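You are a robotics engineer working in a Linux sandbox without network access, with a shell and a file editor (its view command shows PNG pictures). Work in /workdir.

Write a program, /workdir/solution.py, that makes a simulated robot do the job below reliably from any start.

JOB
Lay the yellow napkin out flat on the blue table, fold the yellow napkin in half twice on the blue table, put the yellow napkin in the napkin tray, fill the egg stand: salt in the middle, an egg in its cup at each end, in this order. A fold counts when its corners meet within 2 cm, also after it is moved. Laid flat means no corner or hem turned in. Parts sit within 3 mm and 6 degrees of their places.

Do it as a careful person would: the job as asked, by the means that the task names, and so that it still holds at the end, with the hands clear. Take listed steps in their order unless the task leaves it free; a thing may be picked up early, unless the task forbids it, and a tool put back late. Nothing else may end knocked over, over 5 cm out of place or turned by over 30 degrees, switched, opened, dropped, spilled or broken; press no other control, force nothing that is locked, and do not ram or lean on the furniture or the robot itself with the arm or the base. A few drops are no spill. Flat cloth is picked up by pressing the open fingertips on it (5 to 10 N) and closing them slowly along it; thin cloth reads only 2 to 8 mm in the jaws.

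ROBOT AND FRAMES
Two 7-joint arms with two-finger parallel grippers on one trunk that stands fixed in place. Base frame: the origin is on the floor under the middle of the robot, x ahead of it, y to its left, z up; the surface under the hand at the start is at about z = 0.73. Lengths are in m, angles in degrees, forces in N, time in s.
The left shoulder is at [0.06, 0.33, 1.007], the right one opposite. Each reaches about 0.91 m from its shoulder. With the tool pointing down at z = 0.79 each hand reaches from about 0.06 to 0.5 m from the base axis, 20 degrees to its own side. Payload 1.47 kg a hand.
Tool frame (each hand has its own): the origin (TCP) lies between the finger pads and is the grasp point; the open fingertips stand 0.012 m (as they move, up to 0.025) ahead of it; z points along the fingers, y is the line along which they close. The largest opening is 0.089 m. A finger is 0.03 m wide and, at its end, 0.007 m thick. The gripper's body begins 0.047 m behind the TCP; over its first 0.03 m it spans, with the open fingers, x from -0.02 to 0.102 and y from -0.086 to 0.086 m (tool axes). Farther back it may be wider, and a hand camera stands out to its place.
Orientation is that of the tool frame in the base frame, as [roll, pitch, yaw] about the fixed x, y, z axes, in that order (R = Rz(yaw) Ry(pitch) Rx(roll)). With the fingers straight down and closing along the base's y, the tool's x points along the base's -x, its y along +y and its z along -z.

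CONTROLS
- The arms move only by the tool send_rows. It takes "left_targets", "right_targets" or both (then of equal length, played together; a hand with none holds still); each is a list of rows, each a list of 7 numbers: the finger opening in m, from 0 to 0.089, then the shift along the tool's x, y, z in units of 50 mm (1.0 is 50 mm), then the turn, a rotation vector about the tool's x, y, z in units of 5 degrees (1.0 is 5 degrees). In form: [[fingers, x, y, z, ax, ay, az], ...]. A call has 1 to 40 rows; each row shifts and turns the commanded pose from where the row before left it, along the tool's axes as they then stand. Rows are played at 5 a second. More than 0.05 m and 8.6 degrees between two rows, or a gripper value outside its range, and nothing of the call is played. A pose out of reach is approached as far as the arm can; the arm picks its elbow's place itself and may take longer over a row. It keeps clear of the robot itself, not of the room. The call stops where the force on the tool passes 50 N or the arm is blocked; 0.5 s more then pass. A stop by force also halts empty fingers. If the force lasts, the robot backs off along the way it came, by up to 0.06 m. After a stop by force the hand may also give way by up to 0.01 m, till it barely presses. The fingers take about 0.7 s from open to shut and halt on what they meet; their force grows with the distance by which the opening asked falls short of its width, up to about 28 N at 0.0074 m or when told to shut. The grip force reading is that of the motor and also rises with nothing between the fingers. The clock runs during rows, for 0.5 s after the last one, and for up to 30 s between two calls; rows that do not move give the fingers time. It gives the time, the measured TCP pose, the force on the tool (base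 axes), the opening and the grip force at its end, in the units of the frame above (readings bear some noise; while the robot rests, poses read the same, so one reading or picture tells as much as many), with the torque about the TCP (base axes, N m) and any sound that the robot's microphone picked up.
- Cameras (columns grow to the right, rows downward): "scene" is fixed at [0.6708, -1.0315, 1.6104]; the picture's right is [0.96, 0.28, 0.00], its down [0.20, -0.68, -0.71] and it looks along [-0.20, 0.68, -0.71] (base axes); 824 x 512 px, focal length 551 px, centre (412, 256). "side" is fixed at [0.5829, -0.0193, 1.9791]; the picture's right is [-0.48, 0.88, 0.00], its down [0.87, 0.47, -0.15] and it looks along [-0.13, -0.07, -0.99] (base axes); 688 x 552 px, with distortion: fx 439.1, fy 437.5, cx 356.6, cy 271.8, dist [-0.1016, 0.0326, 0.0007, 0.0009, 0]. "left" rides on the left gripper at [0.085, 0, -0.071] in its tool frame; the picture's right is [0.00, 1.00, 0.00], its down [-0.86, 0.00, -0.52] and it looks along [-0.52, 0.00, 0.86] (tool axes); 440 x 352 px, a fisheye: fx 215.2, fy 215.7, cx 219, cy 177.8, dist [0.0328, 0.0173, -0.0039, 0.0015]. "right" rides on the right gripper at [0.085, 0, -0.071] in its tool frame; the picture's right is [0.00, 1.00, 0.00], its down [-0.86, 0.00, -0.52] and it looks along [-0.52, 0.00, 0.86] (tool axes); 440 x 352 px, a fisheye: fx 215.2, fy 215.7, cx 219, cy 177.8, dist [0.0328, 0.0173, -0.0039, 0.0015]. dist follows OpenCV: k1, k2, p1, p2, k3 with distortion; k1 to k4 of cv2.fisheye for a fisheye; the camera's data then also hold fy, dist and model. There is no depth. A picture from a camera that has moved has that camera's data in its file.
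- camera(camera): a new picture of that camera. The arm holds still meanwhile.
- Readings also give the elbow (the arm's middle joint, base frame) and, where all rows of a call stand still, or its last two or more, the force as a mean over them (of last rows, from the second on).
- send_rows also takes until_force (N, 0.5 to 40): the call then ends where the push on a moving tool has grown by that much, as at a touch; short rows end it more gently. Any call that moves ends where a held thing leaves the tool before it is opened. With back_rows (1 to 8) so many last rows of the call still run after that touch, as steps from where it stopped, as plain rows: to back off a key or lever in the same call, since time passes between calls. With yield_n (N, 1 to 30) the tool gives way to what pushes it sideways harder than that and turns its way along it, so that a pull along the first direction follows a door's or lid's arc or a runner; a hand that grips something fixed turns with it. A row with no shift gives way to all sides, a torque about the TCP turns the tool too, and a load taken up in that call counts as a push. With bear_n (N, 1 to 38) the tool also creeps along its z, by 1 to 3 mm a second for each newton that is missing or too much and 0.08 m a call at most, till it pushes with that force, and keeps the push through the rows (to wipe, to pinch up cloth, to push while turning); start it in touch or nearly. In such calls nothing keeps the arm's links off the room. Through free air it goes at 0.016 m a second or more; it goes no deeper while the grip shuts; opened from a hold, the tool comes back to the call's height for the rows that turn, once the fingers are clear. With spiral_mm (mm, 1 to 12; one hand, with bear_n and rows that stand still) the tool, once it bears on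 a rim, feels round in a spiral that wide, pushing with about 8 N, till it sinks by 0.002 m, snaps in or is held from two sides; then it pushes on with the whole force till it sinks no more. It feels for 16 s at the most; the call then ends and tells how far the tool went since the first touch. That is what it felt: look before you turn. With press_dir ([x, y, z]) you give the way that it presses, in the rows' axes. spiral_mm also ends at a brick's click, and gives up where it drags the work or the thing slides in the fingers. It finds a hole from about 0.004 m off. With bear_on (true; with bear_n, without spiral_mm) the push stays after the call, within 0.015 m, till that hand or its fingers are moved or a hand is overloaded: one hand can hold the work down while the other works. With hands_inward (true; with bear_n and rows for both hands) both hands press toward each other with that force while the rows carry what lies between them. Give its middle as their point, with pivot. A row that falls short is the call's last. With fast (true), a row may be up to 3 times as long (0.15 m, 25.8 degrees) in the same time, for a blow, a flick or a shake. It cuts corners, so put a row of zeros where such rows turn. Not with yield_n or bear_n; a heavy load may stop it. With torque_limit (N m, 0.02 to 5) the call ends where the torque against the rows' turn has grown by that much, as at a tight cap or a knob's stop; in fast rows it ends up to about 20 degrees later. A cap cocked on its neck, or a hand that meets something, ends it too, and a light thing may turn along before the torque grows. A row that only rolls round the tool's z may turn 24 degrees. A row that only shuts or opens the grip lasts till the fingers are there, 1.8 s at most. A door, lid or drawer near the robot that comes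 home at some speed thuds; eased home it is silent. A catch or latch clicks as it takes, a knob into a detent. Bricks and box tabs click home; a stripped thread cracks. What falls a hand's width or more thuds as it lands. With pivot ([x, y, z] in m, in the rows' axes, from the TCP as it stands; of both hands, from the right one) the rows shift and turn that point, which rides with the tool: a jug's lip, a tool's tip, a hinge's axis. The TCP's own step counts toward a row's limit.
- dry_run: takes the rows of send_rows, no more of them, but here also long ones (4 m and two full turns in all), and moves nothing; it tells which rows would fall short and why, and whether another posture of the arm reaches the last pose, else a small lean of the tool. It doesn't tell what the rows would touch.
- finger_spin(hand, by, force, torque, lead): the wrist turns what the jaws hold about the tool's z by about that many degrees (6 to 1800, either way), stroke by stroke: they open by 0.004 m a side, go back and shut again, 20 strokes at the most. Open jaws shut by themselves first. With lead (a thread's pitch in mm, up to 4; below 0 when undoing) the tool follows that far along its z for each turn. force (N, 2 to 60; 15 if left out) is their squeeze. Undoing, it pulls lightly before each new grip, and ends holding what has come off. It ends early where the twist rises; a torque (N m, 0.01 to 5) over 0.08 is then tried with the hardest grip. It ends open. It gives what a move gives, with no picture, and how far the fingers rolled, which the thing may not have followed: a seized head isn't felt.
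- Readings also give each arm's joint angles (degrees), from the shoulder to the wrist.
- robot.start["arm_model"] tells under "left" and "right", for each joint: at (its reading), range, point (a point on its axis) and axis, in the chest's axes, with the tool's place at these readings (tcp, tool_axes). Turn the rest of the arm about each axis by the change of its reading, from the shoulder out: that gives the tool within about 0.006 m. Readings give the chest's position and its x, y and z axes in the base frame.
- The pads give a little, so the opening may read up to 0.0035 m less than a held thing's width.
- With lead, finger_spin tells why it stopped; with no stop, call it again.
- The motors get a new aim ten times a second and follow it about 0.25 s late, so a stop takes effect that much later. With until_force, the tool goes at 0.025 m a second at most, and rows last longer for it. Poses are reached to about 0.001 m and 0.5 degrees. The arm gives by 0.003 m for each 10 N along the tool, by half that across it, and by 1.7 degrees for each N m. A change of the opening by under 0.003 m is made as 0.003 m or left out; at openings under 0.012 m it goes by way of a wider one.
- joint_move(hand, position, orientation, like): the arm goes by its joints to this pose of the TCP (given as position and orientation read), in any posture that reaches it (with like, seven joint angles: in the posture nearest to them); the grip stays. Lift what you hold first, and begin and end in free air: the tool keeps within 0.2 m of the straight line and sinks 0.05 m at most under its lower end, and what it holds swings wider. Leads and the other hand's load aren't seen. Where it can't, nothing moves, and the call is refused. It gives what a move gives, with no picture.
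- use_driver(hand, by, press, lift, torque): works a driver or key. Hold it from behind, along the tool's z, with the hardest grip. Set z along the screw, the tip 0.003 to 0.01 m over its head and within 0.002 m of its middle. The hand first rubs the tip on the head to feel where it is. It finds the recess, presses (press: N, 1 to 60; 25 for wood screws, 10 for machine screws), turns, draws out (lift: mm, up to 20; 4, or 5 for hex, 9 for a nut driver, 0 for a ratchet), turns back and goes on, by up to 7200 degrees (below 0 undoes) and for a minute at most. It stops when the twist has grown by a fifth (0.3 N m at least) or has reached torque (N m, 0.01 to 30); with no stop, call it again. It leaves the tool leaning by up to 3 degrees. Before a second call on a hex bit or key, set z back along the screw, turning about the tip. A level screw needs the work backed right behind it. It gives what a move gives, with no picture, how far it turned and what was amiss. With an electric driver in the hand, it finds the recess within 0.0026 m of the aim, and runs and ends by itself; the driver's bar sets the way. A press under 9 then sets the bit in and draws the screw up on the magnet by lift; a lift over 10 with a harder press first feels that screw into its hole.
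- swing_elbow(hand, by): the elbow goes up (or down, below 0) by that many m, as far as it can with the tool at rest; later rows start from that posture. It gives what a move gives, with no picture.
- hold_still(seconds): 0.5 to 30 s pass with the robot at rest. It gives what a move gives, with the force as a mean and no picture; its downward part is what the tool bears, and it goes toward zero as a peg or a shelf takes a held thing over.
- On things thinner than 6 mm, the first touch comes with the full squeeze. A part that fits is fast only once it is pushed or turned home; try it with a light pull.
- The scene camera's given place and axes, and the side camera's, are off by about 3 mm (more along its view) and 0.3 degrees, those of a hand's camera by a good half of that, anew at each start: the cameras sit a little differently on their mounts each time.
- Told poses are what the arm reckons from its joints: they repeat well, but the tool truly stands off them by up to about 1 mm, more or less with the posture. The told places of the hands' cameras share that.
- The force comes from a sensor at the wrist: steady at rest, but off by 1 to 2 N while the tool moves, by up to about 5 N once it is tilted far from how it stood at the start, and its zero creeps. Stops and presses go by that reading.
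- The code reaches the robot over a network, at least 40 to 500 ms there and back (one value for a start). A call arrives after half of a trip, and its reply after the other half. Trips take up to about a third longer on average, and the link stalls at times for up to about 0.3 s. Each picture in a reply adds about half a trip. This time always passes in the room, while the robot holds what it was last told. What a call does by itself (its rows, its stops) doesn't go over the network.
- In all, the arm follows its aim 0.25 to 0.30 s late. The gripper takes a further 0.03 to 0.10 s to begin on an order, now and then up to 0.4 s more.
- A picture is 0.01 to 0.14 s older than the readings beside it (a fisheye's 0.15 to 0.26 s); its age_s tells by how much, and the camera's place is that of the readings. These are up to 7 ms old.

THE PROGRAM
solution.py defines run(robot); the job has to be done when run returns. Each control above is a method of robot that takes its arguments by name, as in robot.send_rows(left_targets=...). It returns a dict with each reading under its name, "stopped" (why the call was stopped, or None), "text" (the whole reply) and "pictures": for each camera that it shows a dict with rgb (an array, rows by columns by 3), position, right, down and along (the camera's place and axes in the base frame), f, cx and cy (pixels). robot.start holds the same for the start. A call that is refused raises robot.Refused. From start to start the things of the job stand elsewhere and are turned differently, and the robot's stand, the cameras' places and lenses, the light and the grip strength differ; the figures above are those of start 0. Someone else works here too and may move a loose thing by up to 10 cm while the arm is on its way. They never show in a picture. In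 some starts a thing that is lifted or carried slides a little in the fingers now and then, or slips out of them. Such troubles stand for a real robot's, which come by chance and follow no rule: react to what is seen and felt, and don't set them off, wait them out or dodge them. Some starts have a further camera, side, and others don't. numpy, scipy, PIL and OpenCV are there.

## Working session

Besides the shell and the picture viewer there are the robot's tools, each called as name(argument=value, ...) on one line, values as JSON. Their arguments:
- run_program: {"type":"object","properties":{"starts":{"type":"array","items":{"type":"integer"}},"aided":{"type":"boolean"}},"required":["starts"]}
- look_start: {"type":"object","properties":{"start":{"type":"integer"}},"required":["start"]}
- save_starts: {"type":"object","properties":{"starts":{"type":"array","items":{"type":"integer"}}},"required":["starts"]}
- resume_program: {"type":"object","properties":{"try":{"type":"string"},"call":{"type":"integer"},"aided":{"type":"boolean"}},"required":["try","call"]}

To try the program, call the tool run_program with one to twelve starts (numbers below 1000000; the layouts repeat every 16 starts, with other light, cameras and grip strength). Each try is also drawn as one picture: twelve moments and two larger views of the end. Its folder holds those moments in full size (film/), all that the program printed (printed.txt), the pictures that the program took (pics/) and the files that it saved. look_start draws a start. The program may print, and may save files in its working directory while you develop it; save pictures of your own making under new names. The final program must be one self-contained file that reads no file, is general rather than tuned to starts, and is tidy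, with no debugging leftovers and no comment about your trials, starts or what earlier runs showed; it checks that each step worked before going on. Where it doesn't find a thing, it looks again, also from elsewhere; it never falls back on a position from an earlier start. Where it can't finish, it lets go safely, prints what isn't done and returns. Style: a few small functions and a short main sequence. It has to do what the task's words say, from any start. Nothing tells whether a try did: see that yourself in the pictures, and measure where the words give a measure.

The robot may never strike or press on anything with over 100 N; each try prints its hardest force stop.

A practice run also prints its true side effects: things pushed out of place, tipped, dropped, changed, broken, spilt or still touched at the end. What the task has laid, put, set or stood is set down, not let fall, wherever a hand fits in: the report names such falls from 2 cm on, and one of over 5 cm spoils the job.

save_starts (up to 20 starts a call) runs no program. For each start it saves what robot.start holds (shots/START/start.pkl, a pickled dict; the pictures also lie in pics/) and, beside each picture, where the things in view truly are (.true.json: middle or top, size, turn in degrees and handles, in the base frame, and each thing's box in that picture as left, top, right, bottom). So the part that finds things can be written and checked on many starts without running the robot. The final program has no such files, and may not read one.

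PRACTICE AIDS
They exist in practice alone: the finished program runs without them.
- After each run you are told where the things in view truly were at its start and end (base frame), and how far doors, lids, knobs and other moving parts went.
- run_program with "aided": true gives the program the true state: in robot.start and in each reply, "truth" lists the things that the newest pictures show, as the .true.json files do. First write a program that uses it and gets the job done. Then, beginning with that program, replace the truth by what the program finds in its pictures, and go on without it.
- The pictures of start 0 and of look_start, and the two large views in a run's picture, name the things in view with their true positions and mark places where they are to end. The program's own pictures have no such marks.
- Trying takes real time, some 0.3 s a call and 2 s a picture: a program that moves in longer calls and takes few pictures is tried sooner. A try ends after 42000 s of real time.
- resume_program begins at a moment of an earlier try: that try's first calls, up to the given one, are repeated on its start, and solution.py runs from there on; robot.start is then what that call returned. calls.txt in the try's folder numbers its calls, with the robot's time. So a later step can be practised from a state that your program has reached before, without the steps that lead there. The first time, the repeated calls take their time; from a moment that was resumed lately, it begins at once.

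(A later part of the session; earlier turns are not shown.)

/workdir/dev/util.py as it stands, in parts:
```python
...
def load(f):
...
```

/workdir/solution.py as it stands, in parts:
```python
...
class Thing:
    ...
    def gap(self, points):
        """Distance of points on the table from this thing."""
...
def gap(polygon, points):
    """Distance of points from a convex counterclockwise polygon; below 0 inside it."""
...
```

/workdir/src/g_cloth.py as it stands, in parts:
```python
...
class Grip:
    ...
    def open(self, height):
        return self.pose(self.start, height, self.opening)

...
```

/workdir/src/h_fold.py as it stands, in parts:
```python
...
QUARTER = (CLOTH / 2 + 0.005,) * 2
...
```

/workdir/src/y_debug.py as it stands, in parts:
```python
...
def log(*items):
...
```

View /workdir/v/m.jpg

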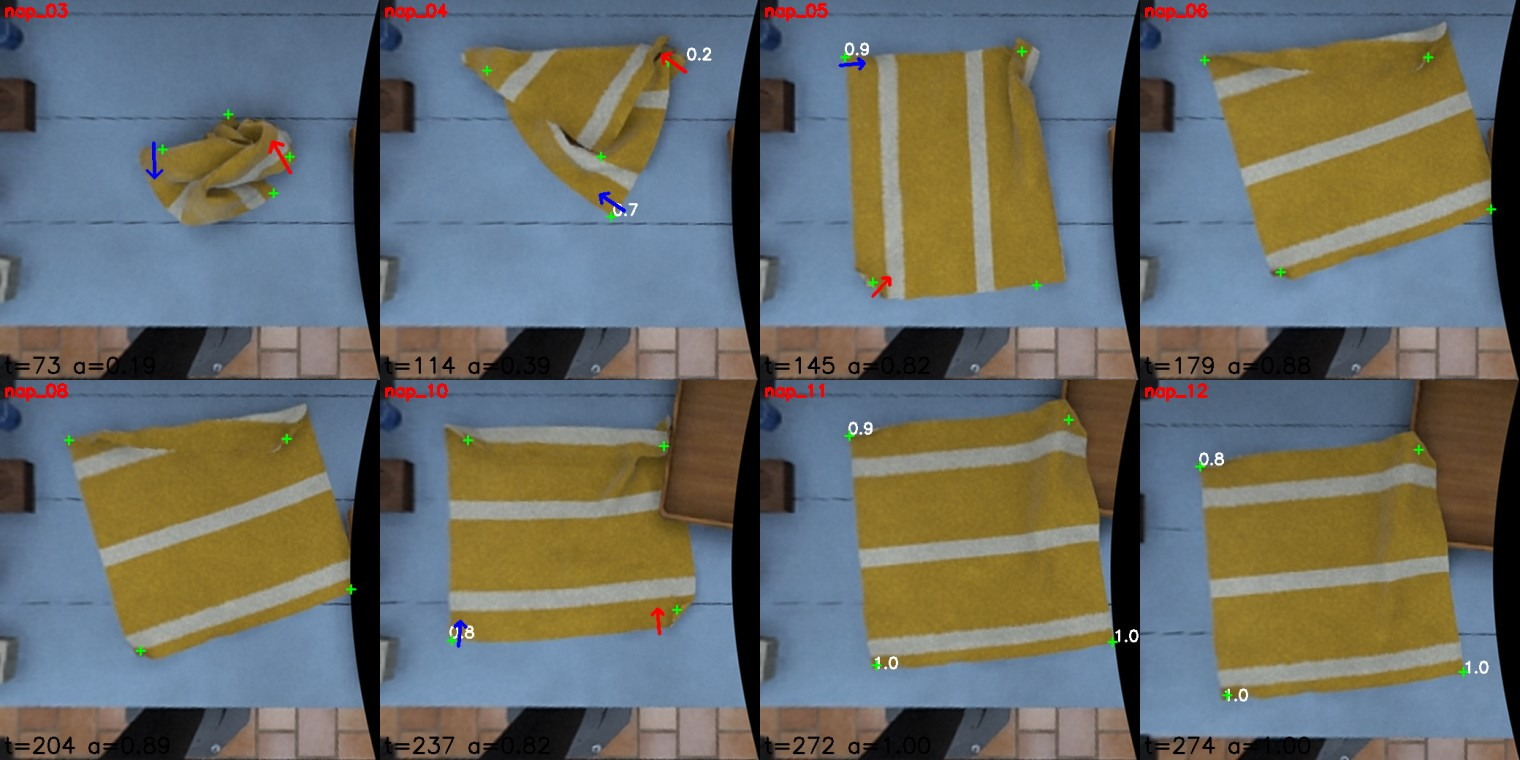

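```bash
cd /workdir; cat > dev/chain3.py <<'EOF'
import sys,re,ast,glob,numpy as np
def own(l): return np.array(ast.literal_eval(re.search(r'own=(\[\[.*?\]\])',l).group(1)))*1000
def U(v): return v/np.linalg.norm(v)
F=lambda v:''.join('%4.0f'%x for x in v); out=[]
for d in sorted(sum([glob.glob('runs/%s_start*'%a) for a in sys.argv[1:]],[])):
    L=open(d+'/log.txt').read().split('\n')
    fs=[i for i,l in enumerate(L) if 'FOLD out' in l and 'lane' in l]
    for n,(f,g) in enumerate(zip(fs,fs[1:]+[len(L)])):
        al=lambda key:[i for i in range(f,g) if key in L[i]]
        if len(al('TRUTH released'))!=2: continue
        B=own(L[al('TRUTH before')[0]]); H=own(L[al('TRUTH hung')[0]]); R1,R2=(own(L[i]) for i in al('TRUTH released'))
        if np.ptp(R2[:,0])>70 or np.ptp(R2[:,1])>70: continue
        o=np.argsort(-H[:,2]); (NL,NR),(FL,FR)=(sorted(p,key=lambda j:-H[j,1]) for p in (o[:2],o[2:])); ids=[NL,NR,FL,FR]
        u=U((R1[NL]+R1[FL]-R1[NR]-R1[FR])[:2]); w=np.array([-u[1],u[0]]); r1=[(R1[NR]-R1[FR])[:2]@w,(R1[NR]-R1[FR])[:2]@u]
        D=np.linalg.norm(R2[ids][:,None]-R2[ids],axis=-1); a,b=np.unravel_index(D.argmax(),D.shape); N=['NL','NR','FL','FR']
        fl=[float(L[i].split()[2])*1000 for i in al(' FLAW ')]; q=[float(L[i].split()[2])*1000 for i in al(' QUARTER ')]
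        out.append((D.max(),'%s %3s %d z'%(d[5:8],d.split('start')[1],n)+F(B[ids,2]-731)+' | R'+F(r1)+' | rel. to FL: '+' '.join(N[k]+F(R2[ids[k]]-R2[FL]) for k in (0,1,3))+' | %3.0f %s-%s'%(D.max(),N[a],N[b])+' misfit'+F(q[:1])+' flaw'+F(fl[:1])))
for _,s in sorted(out): print(s)
EOF
python3 dev/chain3.py 052 054 058
```

```text
054 127 0 z   3   0   0   0 | R  -9  -1 | rel. to FL: NL   3   2   0 NR   0   2   2 FR  -1   4   1 |   5 NL-FR misfit   9 flaw
054 118 1 z  11   0   0   0 | R  -7  -1 | rel. to FL: NL   3  -1   0 NR   1   7   2 FR  -4   3   2 |   8 NL-NR misfit  10 flaw
058 144 0 z   9   0   0   0 | R  -3   7 | rel. to FL: NL   5   8   0 NR  -1   1   2 FR  -3   7   0 |   9 NL-NR misfit  16 flaw  21
058 156 2 z   0   0   2   0 | R -18  -1 | rel. to FL: NL   2   4   0 NR   0   6   8 FR  -1   8   7 |  11 FL-FR misfit   4 flaw   7
054 120 1 z   2   2  18  13 | R  -6  10 | rel. to FL: NL   2   8  -3 NR   0   1   5 FR  -1   3  -1 |  11 NL-NR misfit   9 flaw
058 155 0 z   0   0   0   5 | R  -8  -2 | rel. to FL: NL   3   8   0 NR  -6   3   5 FR  -6  10   0 |  12 FL-FR misfit  14 flaw  19
058 148 0 z   4   0   0   0 | R  -9   5 | rel. to FL: NL   1   2   0 NR   2   1  12 FR  -1   4  11 |  12 NR-FL misfit   5 flaw  10
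054 114 0 z   0   0  19   0 | R  -4   4 | rel. to FL: NL   5   9  -3 NR   1   6   9 FR   1   6   8 |  13 NL-NR misfit  12 flaw
058 149 0 z   0   0  12  10 | R  -6  -1 | rel. to FL: NL   0   4   0 NR  -8  -7  -1 FR  -8  -5  -2 |  14 NL-NR misfit   9 flaw  15
052 109 0 z   0   0   9  12 | R  -9   8 | rel. to FL: NL  -2   1  -2 NR   3   8   3 FR  -4  13  -3 |  14 FL-FR misfit  15 flaw
054 124 0 z   0   0   0   0 | R  -8  -2 | rel. to FL: NL   7  10   0 NR   1  11   4 FR   1  14   0 |  14 FL-FR misfit  12 flaw
058 145 0 z   2   0  13   4 | R -10   1 | rel. to FL: NL  -1   6  -1 NR   0   5  13 FR  -4   9  11 |  15 FL-FR misfit  12 flaw  17
054 126 0 z  11   0   8   7 | R  -2  -4 | rel. to FL: NL   7   4   3 NR  -5  -6   7 FR  -4  -2   1 |  16 NL-NR misfit   8 flaw
058 157 0 z   0   0  10  11 | R  -3   7 | rel. to FL: NL  12   6   3 NR   2   8   4 FR  -3  11  -1 |  16 NL-FR misfit  12 flaw  18
052  99 0 z   1   0  17   8 | R -12   1 | rel. to FL: NL  -2   5   0 NR  -9   9   4 FR -10  13   2 |  17 FL-FR misfit   8 flaw
058 155 3 z  10   2  18   1 | R -15  -2 | rel. to FL: NL  -4 -11  -9 NR -13  -6   3 FR -15  -4   3 |  18 NL-FR misfit   9 flaw  17
052 111 0 z   2   0  11   0 | R -12   3 | rel. to FL: NL   0   4   0 NR   0   7   7 FR  -1  17   6 |  18 FL-FR misfit  14 flaw
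054 120 0 z   0   0   2   0 | R -10  -4 | rel. to FL: NL   4   9   2 NR   8  13   5 FR   7  18   4 |  20 FL-FR misfit  14 flaw
058 145 1 z   0   0  14  18 | R -13   2 | rel. to FL: NL   5   6   2 NR  -6 -10   6 FR  -7  -5  -2 |  20 NL-NR misfit  10 flaw  24
058 151 0 z   4   0   4  12 | R   3   4 | rel. to FL: NL  14  -2  -3 NR   3   6   0 FR  -4   7   0 |  20 NL-FR misfit   8 flaw   8
052 110 0 z   0   9   9   5 | R  -6  12 | rel. to FL: NL   1   8  -2 NR  14  11  11 FR  -1  19  -2 |  21 NR-FR misfit  11 flaw
054 115 1 z   0   5   1  17 | R  -2  -3 | rel. to FL: NL   6  15   7 NR  -9   8   7 FR -14  10   1 |  21 NL-FR misfit  19 flaw
058 147 1 z  12   4  10  11 | R  11   9 | rel. to FL: NL   7   1  -4 NR   1  -4   6 FR  15 -15  -5 |  22 FL-FR misfit   5 flaw  10
052 108 0 z   0   0  19  10 | R  -3  10 | rel. to FL: NL   3   5   2 NR   8  21   0 FR  -3  21  -2 |  22 NR-FL misfit  16 flaw
058 152 2 z   8   6   1   5 | R -23   8 | rel. to FL: NL   6   5  -2 NR   4 -16   7 FR  -5   4   3 |  23 NL-NR misfit   9 flaw  23
058 159 0 z   3   6   8   6 | R  -6   5 | rel. to FL: NL   5   2  -5 NR   9   1   7 FR -10   7  -5 |  23 NR-FR misfit  23 flaw  33
052  98 0 z   0   0   0   0 | R -11   3 | rel. to FL: NL   7   5   0 NR  10  -1   4 FR   7  22   6 |  24 FL-FR misfit  17 flaw
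052 101 0 z   0   1   0   8 | R   1   9 | rel. to FL: NL   3   6   5 NR   0  21  12 FR  -7  13   4 |  24 NR-FL misfit  16 flaw
052 100 0 z   0   0   5   5 | R  -1  15 | rel. to FL: NL   0   3   0 NR  18   4   1 FR  -5  12   0 |  24 NR-FR misfit  20 flaw
052 103 0 z   7   0   2   2 | R  -8   2 | rel. to FL: NL   7   9   0 NR   3  23   1 FR   1  25   0 |  25 FL-FR misfit  23 flaw
054 116 0 z   0  16   0   0 | R  -7  -1 | rel. to FL: NL  21  15   2 NR  -1   2   5 FR  -4   7   0 |  26 NL-FR misfit   9 flaw
058 144 1 z   1   5   0  12 | R -12   5 | rel. to FL: NL   1   3   0 NR -12  -8   9 FR  14  -2   8 |  27 NR-FR misfit  13 flaw  16
054 115 0 z   0   0   7  13 | R -14  -2 | rel. to FL: NL  11   0   0 NR   7  22   3 FR   7  27   0 |  28 FL-FR misfit  26 flaw
052  96 0 z   0   0   0  11 | R -22   6 | rel. to FL: NL   3 -13   1 NR  10  -6   5 FR   5  16   0 |  29 NL-FR misfit  15 flaw
054 121 0 z  10   0   0   0 | R  -6  10 | rel. to FL: NL  19  21   3 NR  12   4   2 FR  21  20  14 |  32 FL-FR misfit  17 flaw
058 145 2 z   0   0   0   0 | R   6  -5 | rel. to FL: NL   5 -22   1 NR   1   9  11 FR   2   4  11 |  33 NL-NR misfit   8 flaw  16
058 157 1 z   8  13   9   6 | R -25  10 | rel. to FL: NL   0 -22  -6 NR   4 -15   9 FR   0  10   2 |  33 NL-FR misfit  14 flaw  23
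058 156 0 z   3   0   0   9 | R -19   5 | rel. to FL: NL  15  10   0 NR  -7 -11  14 FR  -9   1  13 |  33 NL-NR misfit   9 flaw  26
058 154 2 z   0   6  14   9 | R  -3   1 | rel. to FL: NL  -1 -20  -4 NR   7   8  14 FR  10  -1  -2 |  34 NL-NR misfit  16 flaw  16
058 155 2 z   0   0   2   0 | R -18  -1 | rel. to FL: NL  19  -8   0 NR -15 -12   5 FR -12   2   3 |  35 NL-NR misfit   9 flaw  18
058 152 3 z   0   0   5   6 | R -23   2 | rel. to FL: NL  10  12   3 NR   5 -24   4 FR   1   6   0 |  36 NL-NR misfit   9 flaw  27
058 155 1 z   7  19   8   0 | R   2  22 | rel. to FL: NL   4  26  -4 NR  22  19  23 FR  -1  26   4 |  37 NR-FL misfit  24 flaw  30
058 159 3 z   2   0   9  15 | R -21  12 | rel. to FL: NL   2  11 -10 NR   5 -27  -2 FR  -9   5   2 |  39 NL-NR misfit  14 flaw  28
058 154 0 z   0   3   0   0 | R -13  14 | rel. to FL: NL  23  31  10 NR  20   0   7 FR  20  25   8 |  40 NL-FL misfit  27 flaw  32
058 156 1 z  11   0   4   9 | R   2   0 | rel. to FL: NL  11  29   0 NR  23  35  16 FR  20  28   6 |  45 NR-FL misfit  30 flaw1000
058 152 1 z  10   6  18   8 | R -42  12 | rel. to FL: NL   0 -17 -10 NR -14 -47   0 FR -21  -5  -7 |  49 NR-FL misfit  17 flaw  23
```

```bash
cd /workdir; cat > dev/half2.py <<'EOF'
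import sys,re,ast,glob,json,numpy as np,pickle; sys.path[:0]=['.','dev']
import solution as S; from util import load
def own(l): return np.array(ast.literal_eval(re.search(r'own=(\[\[.*?\]\])',l).group(1)))*1000
def nums(l): return [float(x) for x in re.findall(r'-?\d+\.\d+(?:e-?\d+)?',l)][1:]
U=S.unit; F=lambda v:''.join('%4.0f'%x for x in v); out=[]
for d in sorted(sum([glob.glob('runs/%s_start*'%a) for a in sys.argv[1:]],[])):
    L=open(d+'/log.txt').read().split('\n')
    tops=[f for f in sorted(glob.glob(d+'/pics/*_right.png'),key=lambda f:int(f.split('/')[-1].split('_')[0])) if abs(json.load(open(f[:-4]+'.json'))['position'][2]-1.15)<.006]
    fs=[i for i,l in enumerate(L) if 'FOLD out' in l and 'lane' in l]; views=[i for i,l in enumerate(L) if ' view ' in l]
    for n,(f,g) in enumerate(zip(fs,fs[1:]+[len(L)])):
        al=lambda key:[i for i in range(f,g) if key in L[i]]
        if not al(' HALF ') or not al('TRUTH released'): continue
        h=al(' HALF ')[0]; v=max(i for i in views if i<h); H=own(L[al('TRUTH hung')[0]]); R1=own(L[v])
        o=np.argsort(-H[:,2]); (NL,NR),(FL,FR)=(sorted(p,key=lambda j:-H[j,1]) for p in (o[:2],o[2:]))
        u=U((R1[NL]+R1[FL]-R1[NR]-R1[FR])[:2]); w=np.array([u[1],-u[0]]); gap=lambda a,b:[-(R1[a]-R1[b])[:2]@w,(R1[a]-R1[b])[:2]@u,(R1[a]-R1[b])[2]]
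        if np.abs(gap(NR,FR)).max()>70: continue
        q=np.array(nums(L[v+1])).reshape(4,2)*1000; q=np.roll(q,-np.argmin(np.linalg.norm(q-R1[NL,:2],axis=1)),0)
        rel=al('TRUTH released'); sp=max(np.linalg.norm(a-b) for a in own(L[rel[1]]) for b in own(L[rel[1]])) if len(rel)>1 else np.nan
        out.append((gap(NR,FR)[0],'%s %3s %d R'%(d[5:8],d.split('start')[1],n)+F(gap(NR,FR))+' L'+F(gap(NL,FL))+' | sides R,L,near,far'+F([np.linalg.norm(q[a]-q[b]) for a,b in ((1,2),(0,3),(0,1),(2,3))])+' misfit%3.0f'%(nums(L[h])[0]*1000)+' blunt'+F(np.array(nums(L[h])[-4:])*1000)+' -> %3.0f'%sp))
for _,s in sorted(out): print(s)
EOF
python3 dev/half2.py 052 054 058
```

```text
058 152 1 R -42  12  22 L -26  13   8 | sides R,L,near,far 179 176 334 344 misfit 11 blunt   6   3   5  11 ->  49
058 157 1 R -25  10  16 L -77   9  12 | sides R,L,near,far 160 172 336 342 misfit  9 blunt   6   2   6   6 ->  33
058 152 2 R -23   8   0 L  -3  -3   7 | sides R,L,near,far 166 169 333 342 misfit  9 blunt   2   2   3   3 ->  23
052 106 0 R -23  15  15 L  15  -2   5 | sides R,L,near,far 165 158 338 342 misfit  9 blunt   0   3   4   7 -> nan
058 159 1 R -23  19  -4 L   5   6   5 | sides R,L,near,far 172 168 340 352 misfit 19 blunt   2   4   6   4 -> nan
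058 152 3 R -23   2   5 L  -3   5   3 | sides R,L,near,far 157 157 333 345 misfit 12 blunt   2   3   7   1 ->  36
052  96 0 R -22   6   2 L  -5 -13  -5 | sides R,L,near,far 162 167 334 338 misfit  5 blunt   0   0   4   4 ->  29
058 159 3 R -21  12   7 L  -2   9  17 | sides R,L,near,far 175 167 342 346 misfit 13 blunt   3   6   6   3 ->  39
058 159 4 R -19 -21  22 L  -3  -8   3 | sides R,L,near,far 150 149 314 343 misfit 17 blunt  14  17   6   6 -> nan
058 156 0 R -19   5   4 L   6  -6   0 | sides R,L,near,far 163 163 335 341 misfit  8 blunt   3   5   2   6 ->  33
058 147 0 R -18   9   0 L  -7  -0 -11 | sides R,L,near,far 163 156 340 342 misfit  9 blunt   0   4   6   3 -> 286
058 155 2 R -18  -1   5 L -22  -1  -3 | sides R,L,near,far 166 168 341 338 misfit  8 blunt   1   5   2   7 ->  35
058 156 2 R -18  -1   0 L  -4   8   3 | sides R,L,near,far 163 160 334 340 misfit  7 blunt   2   6   4   2 ->  11
058 155 3 R -15  -2  -6 L -27 -14  19 | sides R,L,near,far 166 169 338 343 misfit 13 blunt   2   4   5  13 ->  18
054 115 0 R -14  -2   2 L  -7  -6   2 | sides R,L,near,far 162 163 336 339 misfit  5 blunt   2   3   3   0 ->  28
058 154 0 R -13  14  10 L   3  -2  -6 | sides R,L,near,far 165 164 339 342 misfit  9 blunt   2   3   1   7 ->  40
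058 145 1 R -13   2   6 L   2  -0   5 | sides R,L,near,far 155 158 334 339 misfit  8 blunt   3   2   6   2 ->  20
054 117 0 R -12  -2   1 L  -6  11   5 | sides R,L,near,far 162 166 336 342 misfit  9 blunt   5   6   4   4 -> 216
052 111 0 R -12   3  -5 L -10   3   0 | sides R,L,near,far 159 160 331 344 misfit 11 blunt   0   4   6   6 ->  18
052  99 0 R -12   1   1 L  -4   6   3 | sides R,L,near,far 165 162 334 339 misfit  6 blunt   0   4   4   3 ->  17
058 144 1 R -12   5  13 L  -3  -3  -2 | sides R,L,near,far 166 170 334 346 misfit 13 blunt   3   4  10   0 ->  27
052  98 0 R -11   3  -5 L  -6  -2   1 | sides R,L,near,far 151 163 334 346 misfit 13 blunt   5   1   5   6 ->  24
054 112 0 R -11  -0  25 L   4  -9   2 | sides R,L,near,far 168 160 339 342 misfit  9 blunt   2   5   5   4 -> nan
058 145 0 R -10   1   2 L  -4   5  -2 | sides R,L,near,far 156 164 330 338 misfit  7 blunt   3   2   4   6 ->  15
054 120 0 R -10  -4  -4 L   1   0   0 | sides R,L,near,far 160 158 334 343 misfit 10 blunt   2   4   5   6 ->  20
054 127 0 R  -9  -1  -2 L  -5  -4   1 | sides R,L,near,far 168 164 338 341 misfit  8 blunt   0   6   2   3 ->   5
058 148 0 R  -9   5  -3 L  -1   2   3 | sides R,L,near,far 166 168 334 343 misfit 10 blunt   2   2   4   2 ->  12
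052 109 0 R  -9   8   6 L -12   7   6 | sides R,L,near,far 165 164 336 342 misfit  9 blunt   4   3   4   4 ->  14
058 155 0 R  -8  -2   3 L  -8   3  -3 | sides R,L,near,far 155 155 337 344 misfit 11 blunt   2   2   4   1 ->  12
052 103 0 R  -8   2   1 L   5  -3   9 | sides R,L,near,far 153 156 333 344 misfit 11 blunt   2   0   4   5 ->  25
054 124 0 R  -8  -2   2 L   0  -2   1 | sides R,L,near,far 168 163 339 344 misfit 11 blunt   1   6   4   5 ->  14
054 116 0 R  -7  -1   3 L   1  -1   0 | sides R,L,near,far 165 168 333 342 misfit  9 blunt   0   4   6   4 ->  26
054 118 1 R  -7  -1   0 L  -7 -15  13 | sides R,L,near,far 160 169 332 338 misfit  6 blunt   6   4   4   4 ->   8
054 121 0 R  -6  10 -12 L   0   6   1 | sides R,L,near,far 163 169 334 342 misfit  9 blunt   1   2   3   3 ->  32
054 120 1 R  -6  10   2 L  -0  -2  11 | sides R,L,near,far 168 159 336 343 misfit 10 blunt   2   3   3   3 ->  11
058 159 0 R  -6   5  10 L  -5  -0   6 | sides R,L,near,far 158 163 340 345 misfit 12 blunt   5   5   7   6 ->  23
052 110 0 R  -6  12  14 L  -5   7   3 | sides R,L,near,far 164 168 337 344 misfit 11 blunt   5   3   4   4 ->  21
058 149 0 R  -6  -1   2 L -13   1   3 | sides R,L,near,far 164 168 342 341 misfit  9 blunt   2   2   3   5 ->  14
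058 159 2 R  -5  14  -3 L   5   3   6 | sides R,L,near,far 170 165 338 351 misfit 18 blunt   3   5   4   1 -> nan
054 118 0 R  -5   9   0 L  -5  -1   1 | sides R,L,near,far 152 147 332 339 misfit 15 blunt  15   0   6   4 -> nan
054 121 1 R  -4   1  19 L  -2 -12   4 | sides R,L,near,far 151 155 329 347 misfit 16 blunt   1   0   1  16 -> nan
054 114 0 R  -4   4  -1 L  -2   5   9 | sides R,L,near,far 159 159 341 341 misfit  8 blunt   1   4   8   0 ->  13
058 157 0 R  -3   7   2 L  -5  -0   1 | sides R,L,near,far 152 162 335 340 misfit 10 blunt   6   2   4   5 ->  16
058 154 2 R  -3   1  19 L  -5  -5   7 | sides R,L,near,far 163 167 329 342 misfit  9 blunt   2   3   9   4 ->  34
058 144 0 R  -3   7   1 L  -1  -1   1 | sides R,L,near,far 155 156 339 344 misfit 11 blunt   3   4   3   0 ->   9
052 108 0 R  -3  10   1 L  -3   4   4 | sides R,L,near,far 154 157 334 345 misfit 12 blunt   3   3   6   7 ->  22
054 126 0 R  -2  -4   0 L   2  -1  -1 | sides R,L,near,far 150 156 335 340 misfit 11 blunt   8   1   4   2 ->  16
054 115 1 R  -2  -3   7 L  -2   9  -1 | sides R,L,near,far 154 153 336 338 misfit  9 blunt   2   3   5   3 ->  21
052 100 0 R  -1  15   1 L  -4   6   0 | sides R,L,near,far 155 153 332 344 misfit 10 blunt   5   3   5   2 ->  24
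058 154 1 R  -0  17  -7 L  -3  13   8 | sides R,L,near,far 160 161 336 345 misfit 12 blunt   2   5   6   2 -> 107
052 101 0 R   1   9   3 L   2  11   0 | sides R,L,near,far 152 160 337 341 misfit 10 blunt   1   6   7   0 ->  24
058 156 1 R   2   0   6 L   0  -1  13 | sides R,L,near,far 159 144 330 335 misfit 14 blunt   4   7   6   6 ->  45
058 155 1 R   2  22  11 L   1   1   9 | sides R,L,near,far 154 157 337 345 misfit 12 blunt   1   5   4   1 ->  37
058 152 0 R   3   3  -2 L -10  -7  10 | sides R,L,near,far 160 176 348 338 misfit 15 blunt   4   5   5  14 -> nan
058 151 0 R   3   4   2 L   0 -18  14 | sides R,L,near,far 164 169 336 337 misfit  6 blunt   1   4   4   6 ->  20
058 145 2 R   6  -5   1 L -11  -8   7 | sides R,L,near,far 163 166 336 336 misfit  6 blunt   3   6   4   2 ->  33
058 147 1 R  11   9  17 L -26  -7  27 | sides R,L,near,far 160 167 347 347 misfit 14 blunt   8   2   4  10 ->  22
054 122 0 R  16 -15  -4 L -11 -10   6 | sides R,L,near,far 164 168 341 339 misfit  9 blunt   6   9   8   1 -> 156
```

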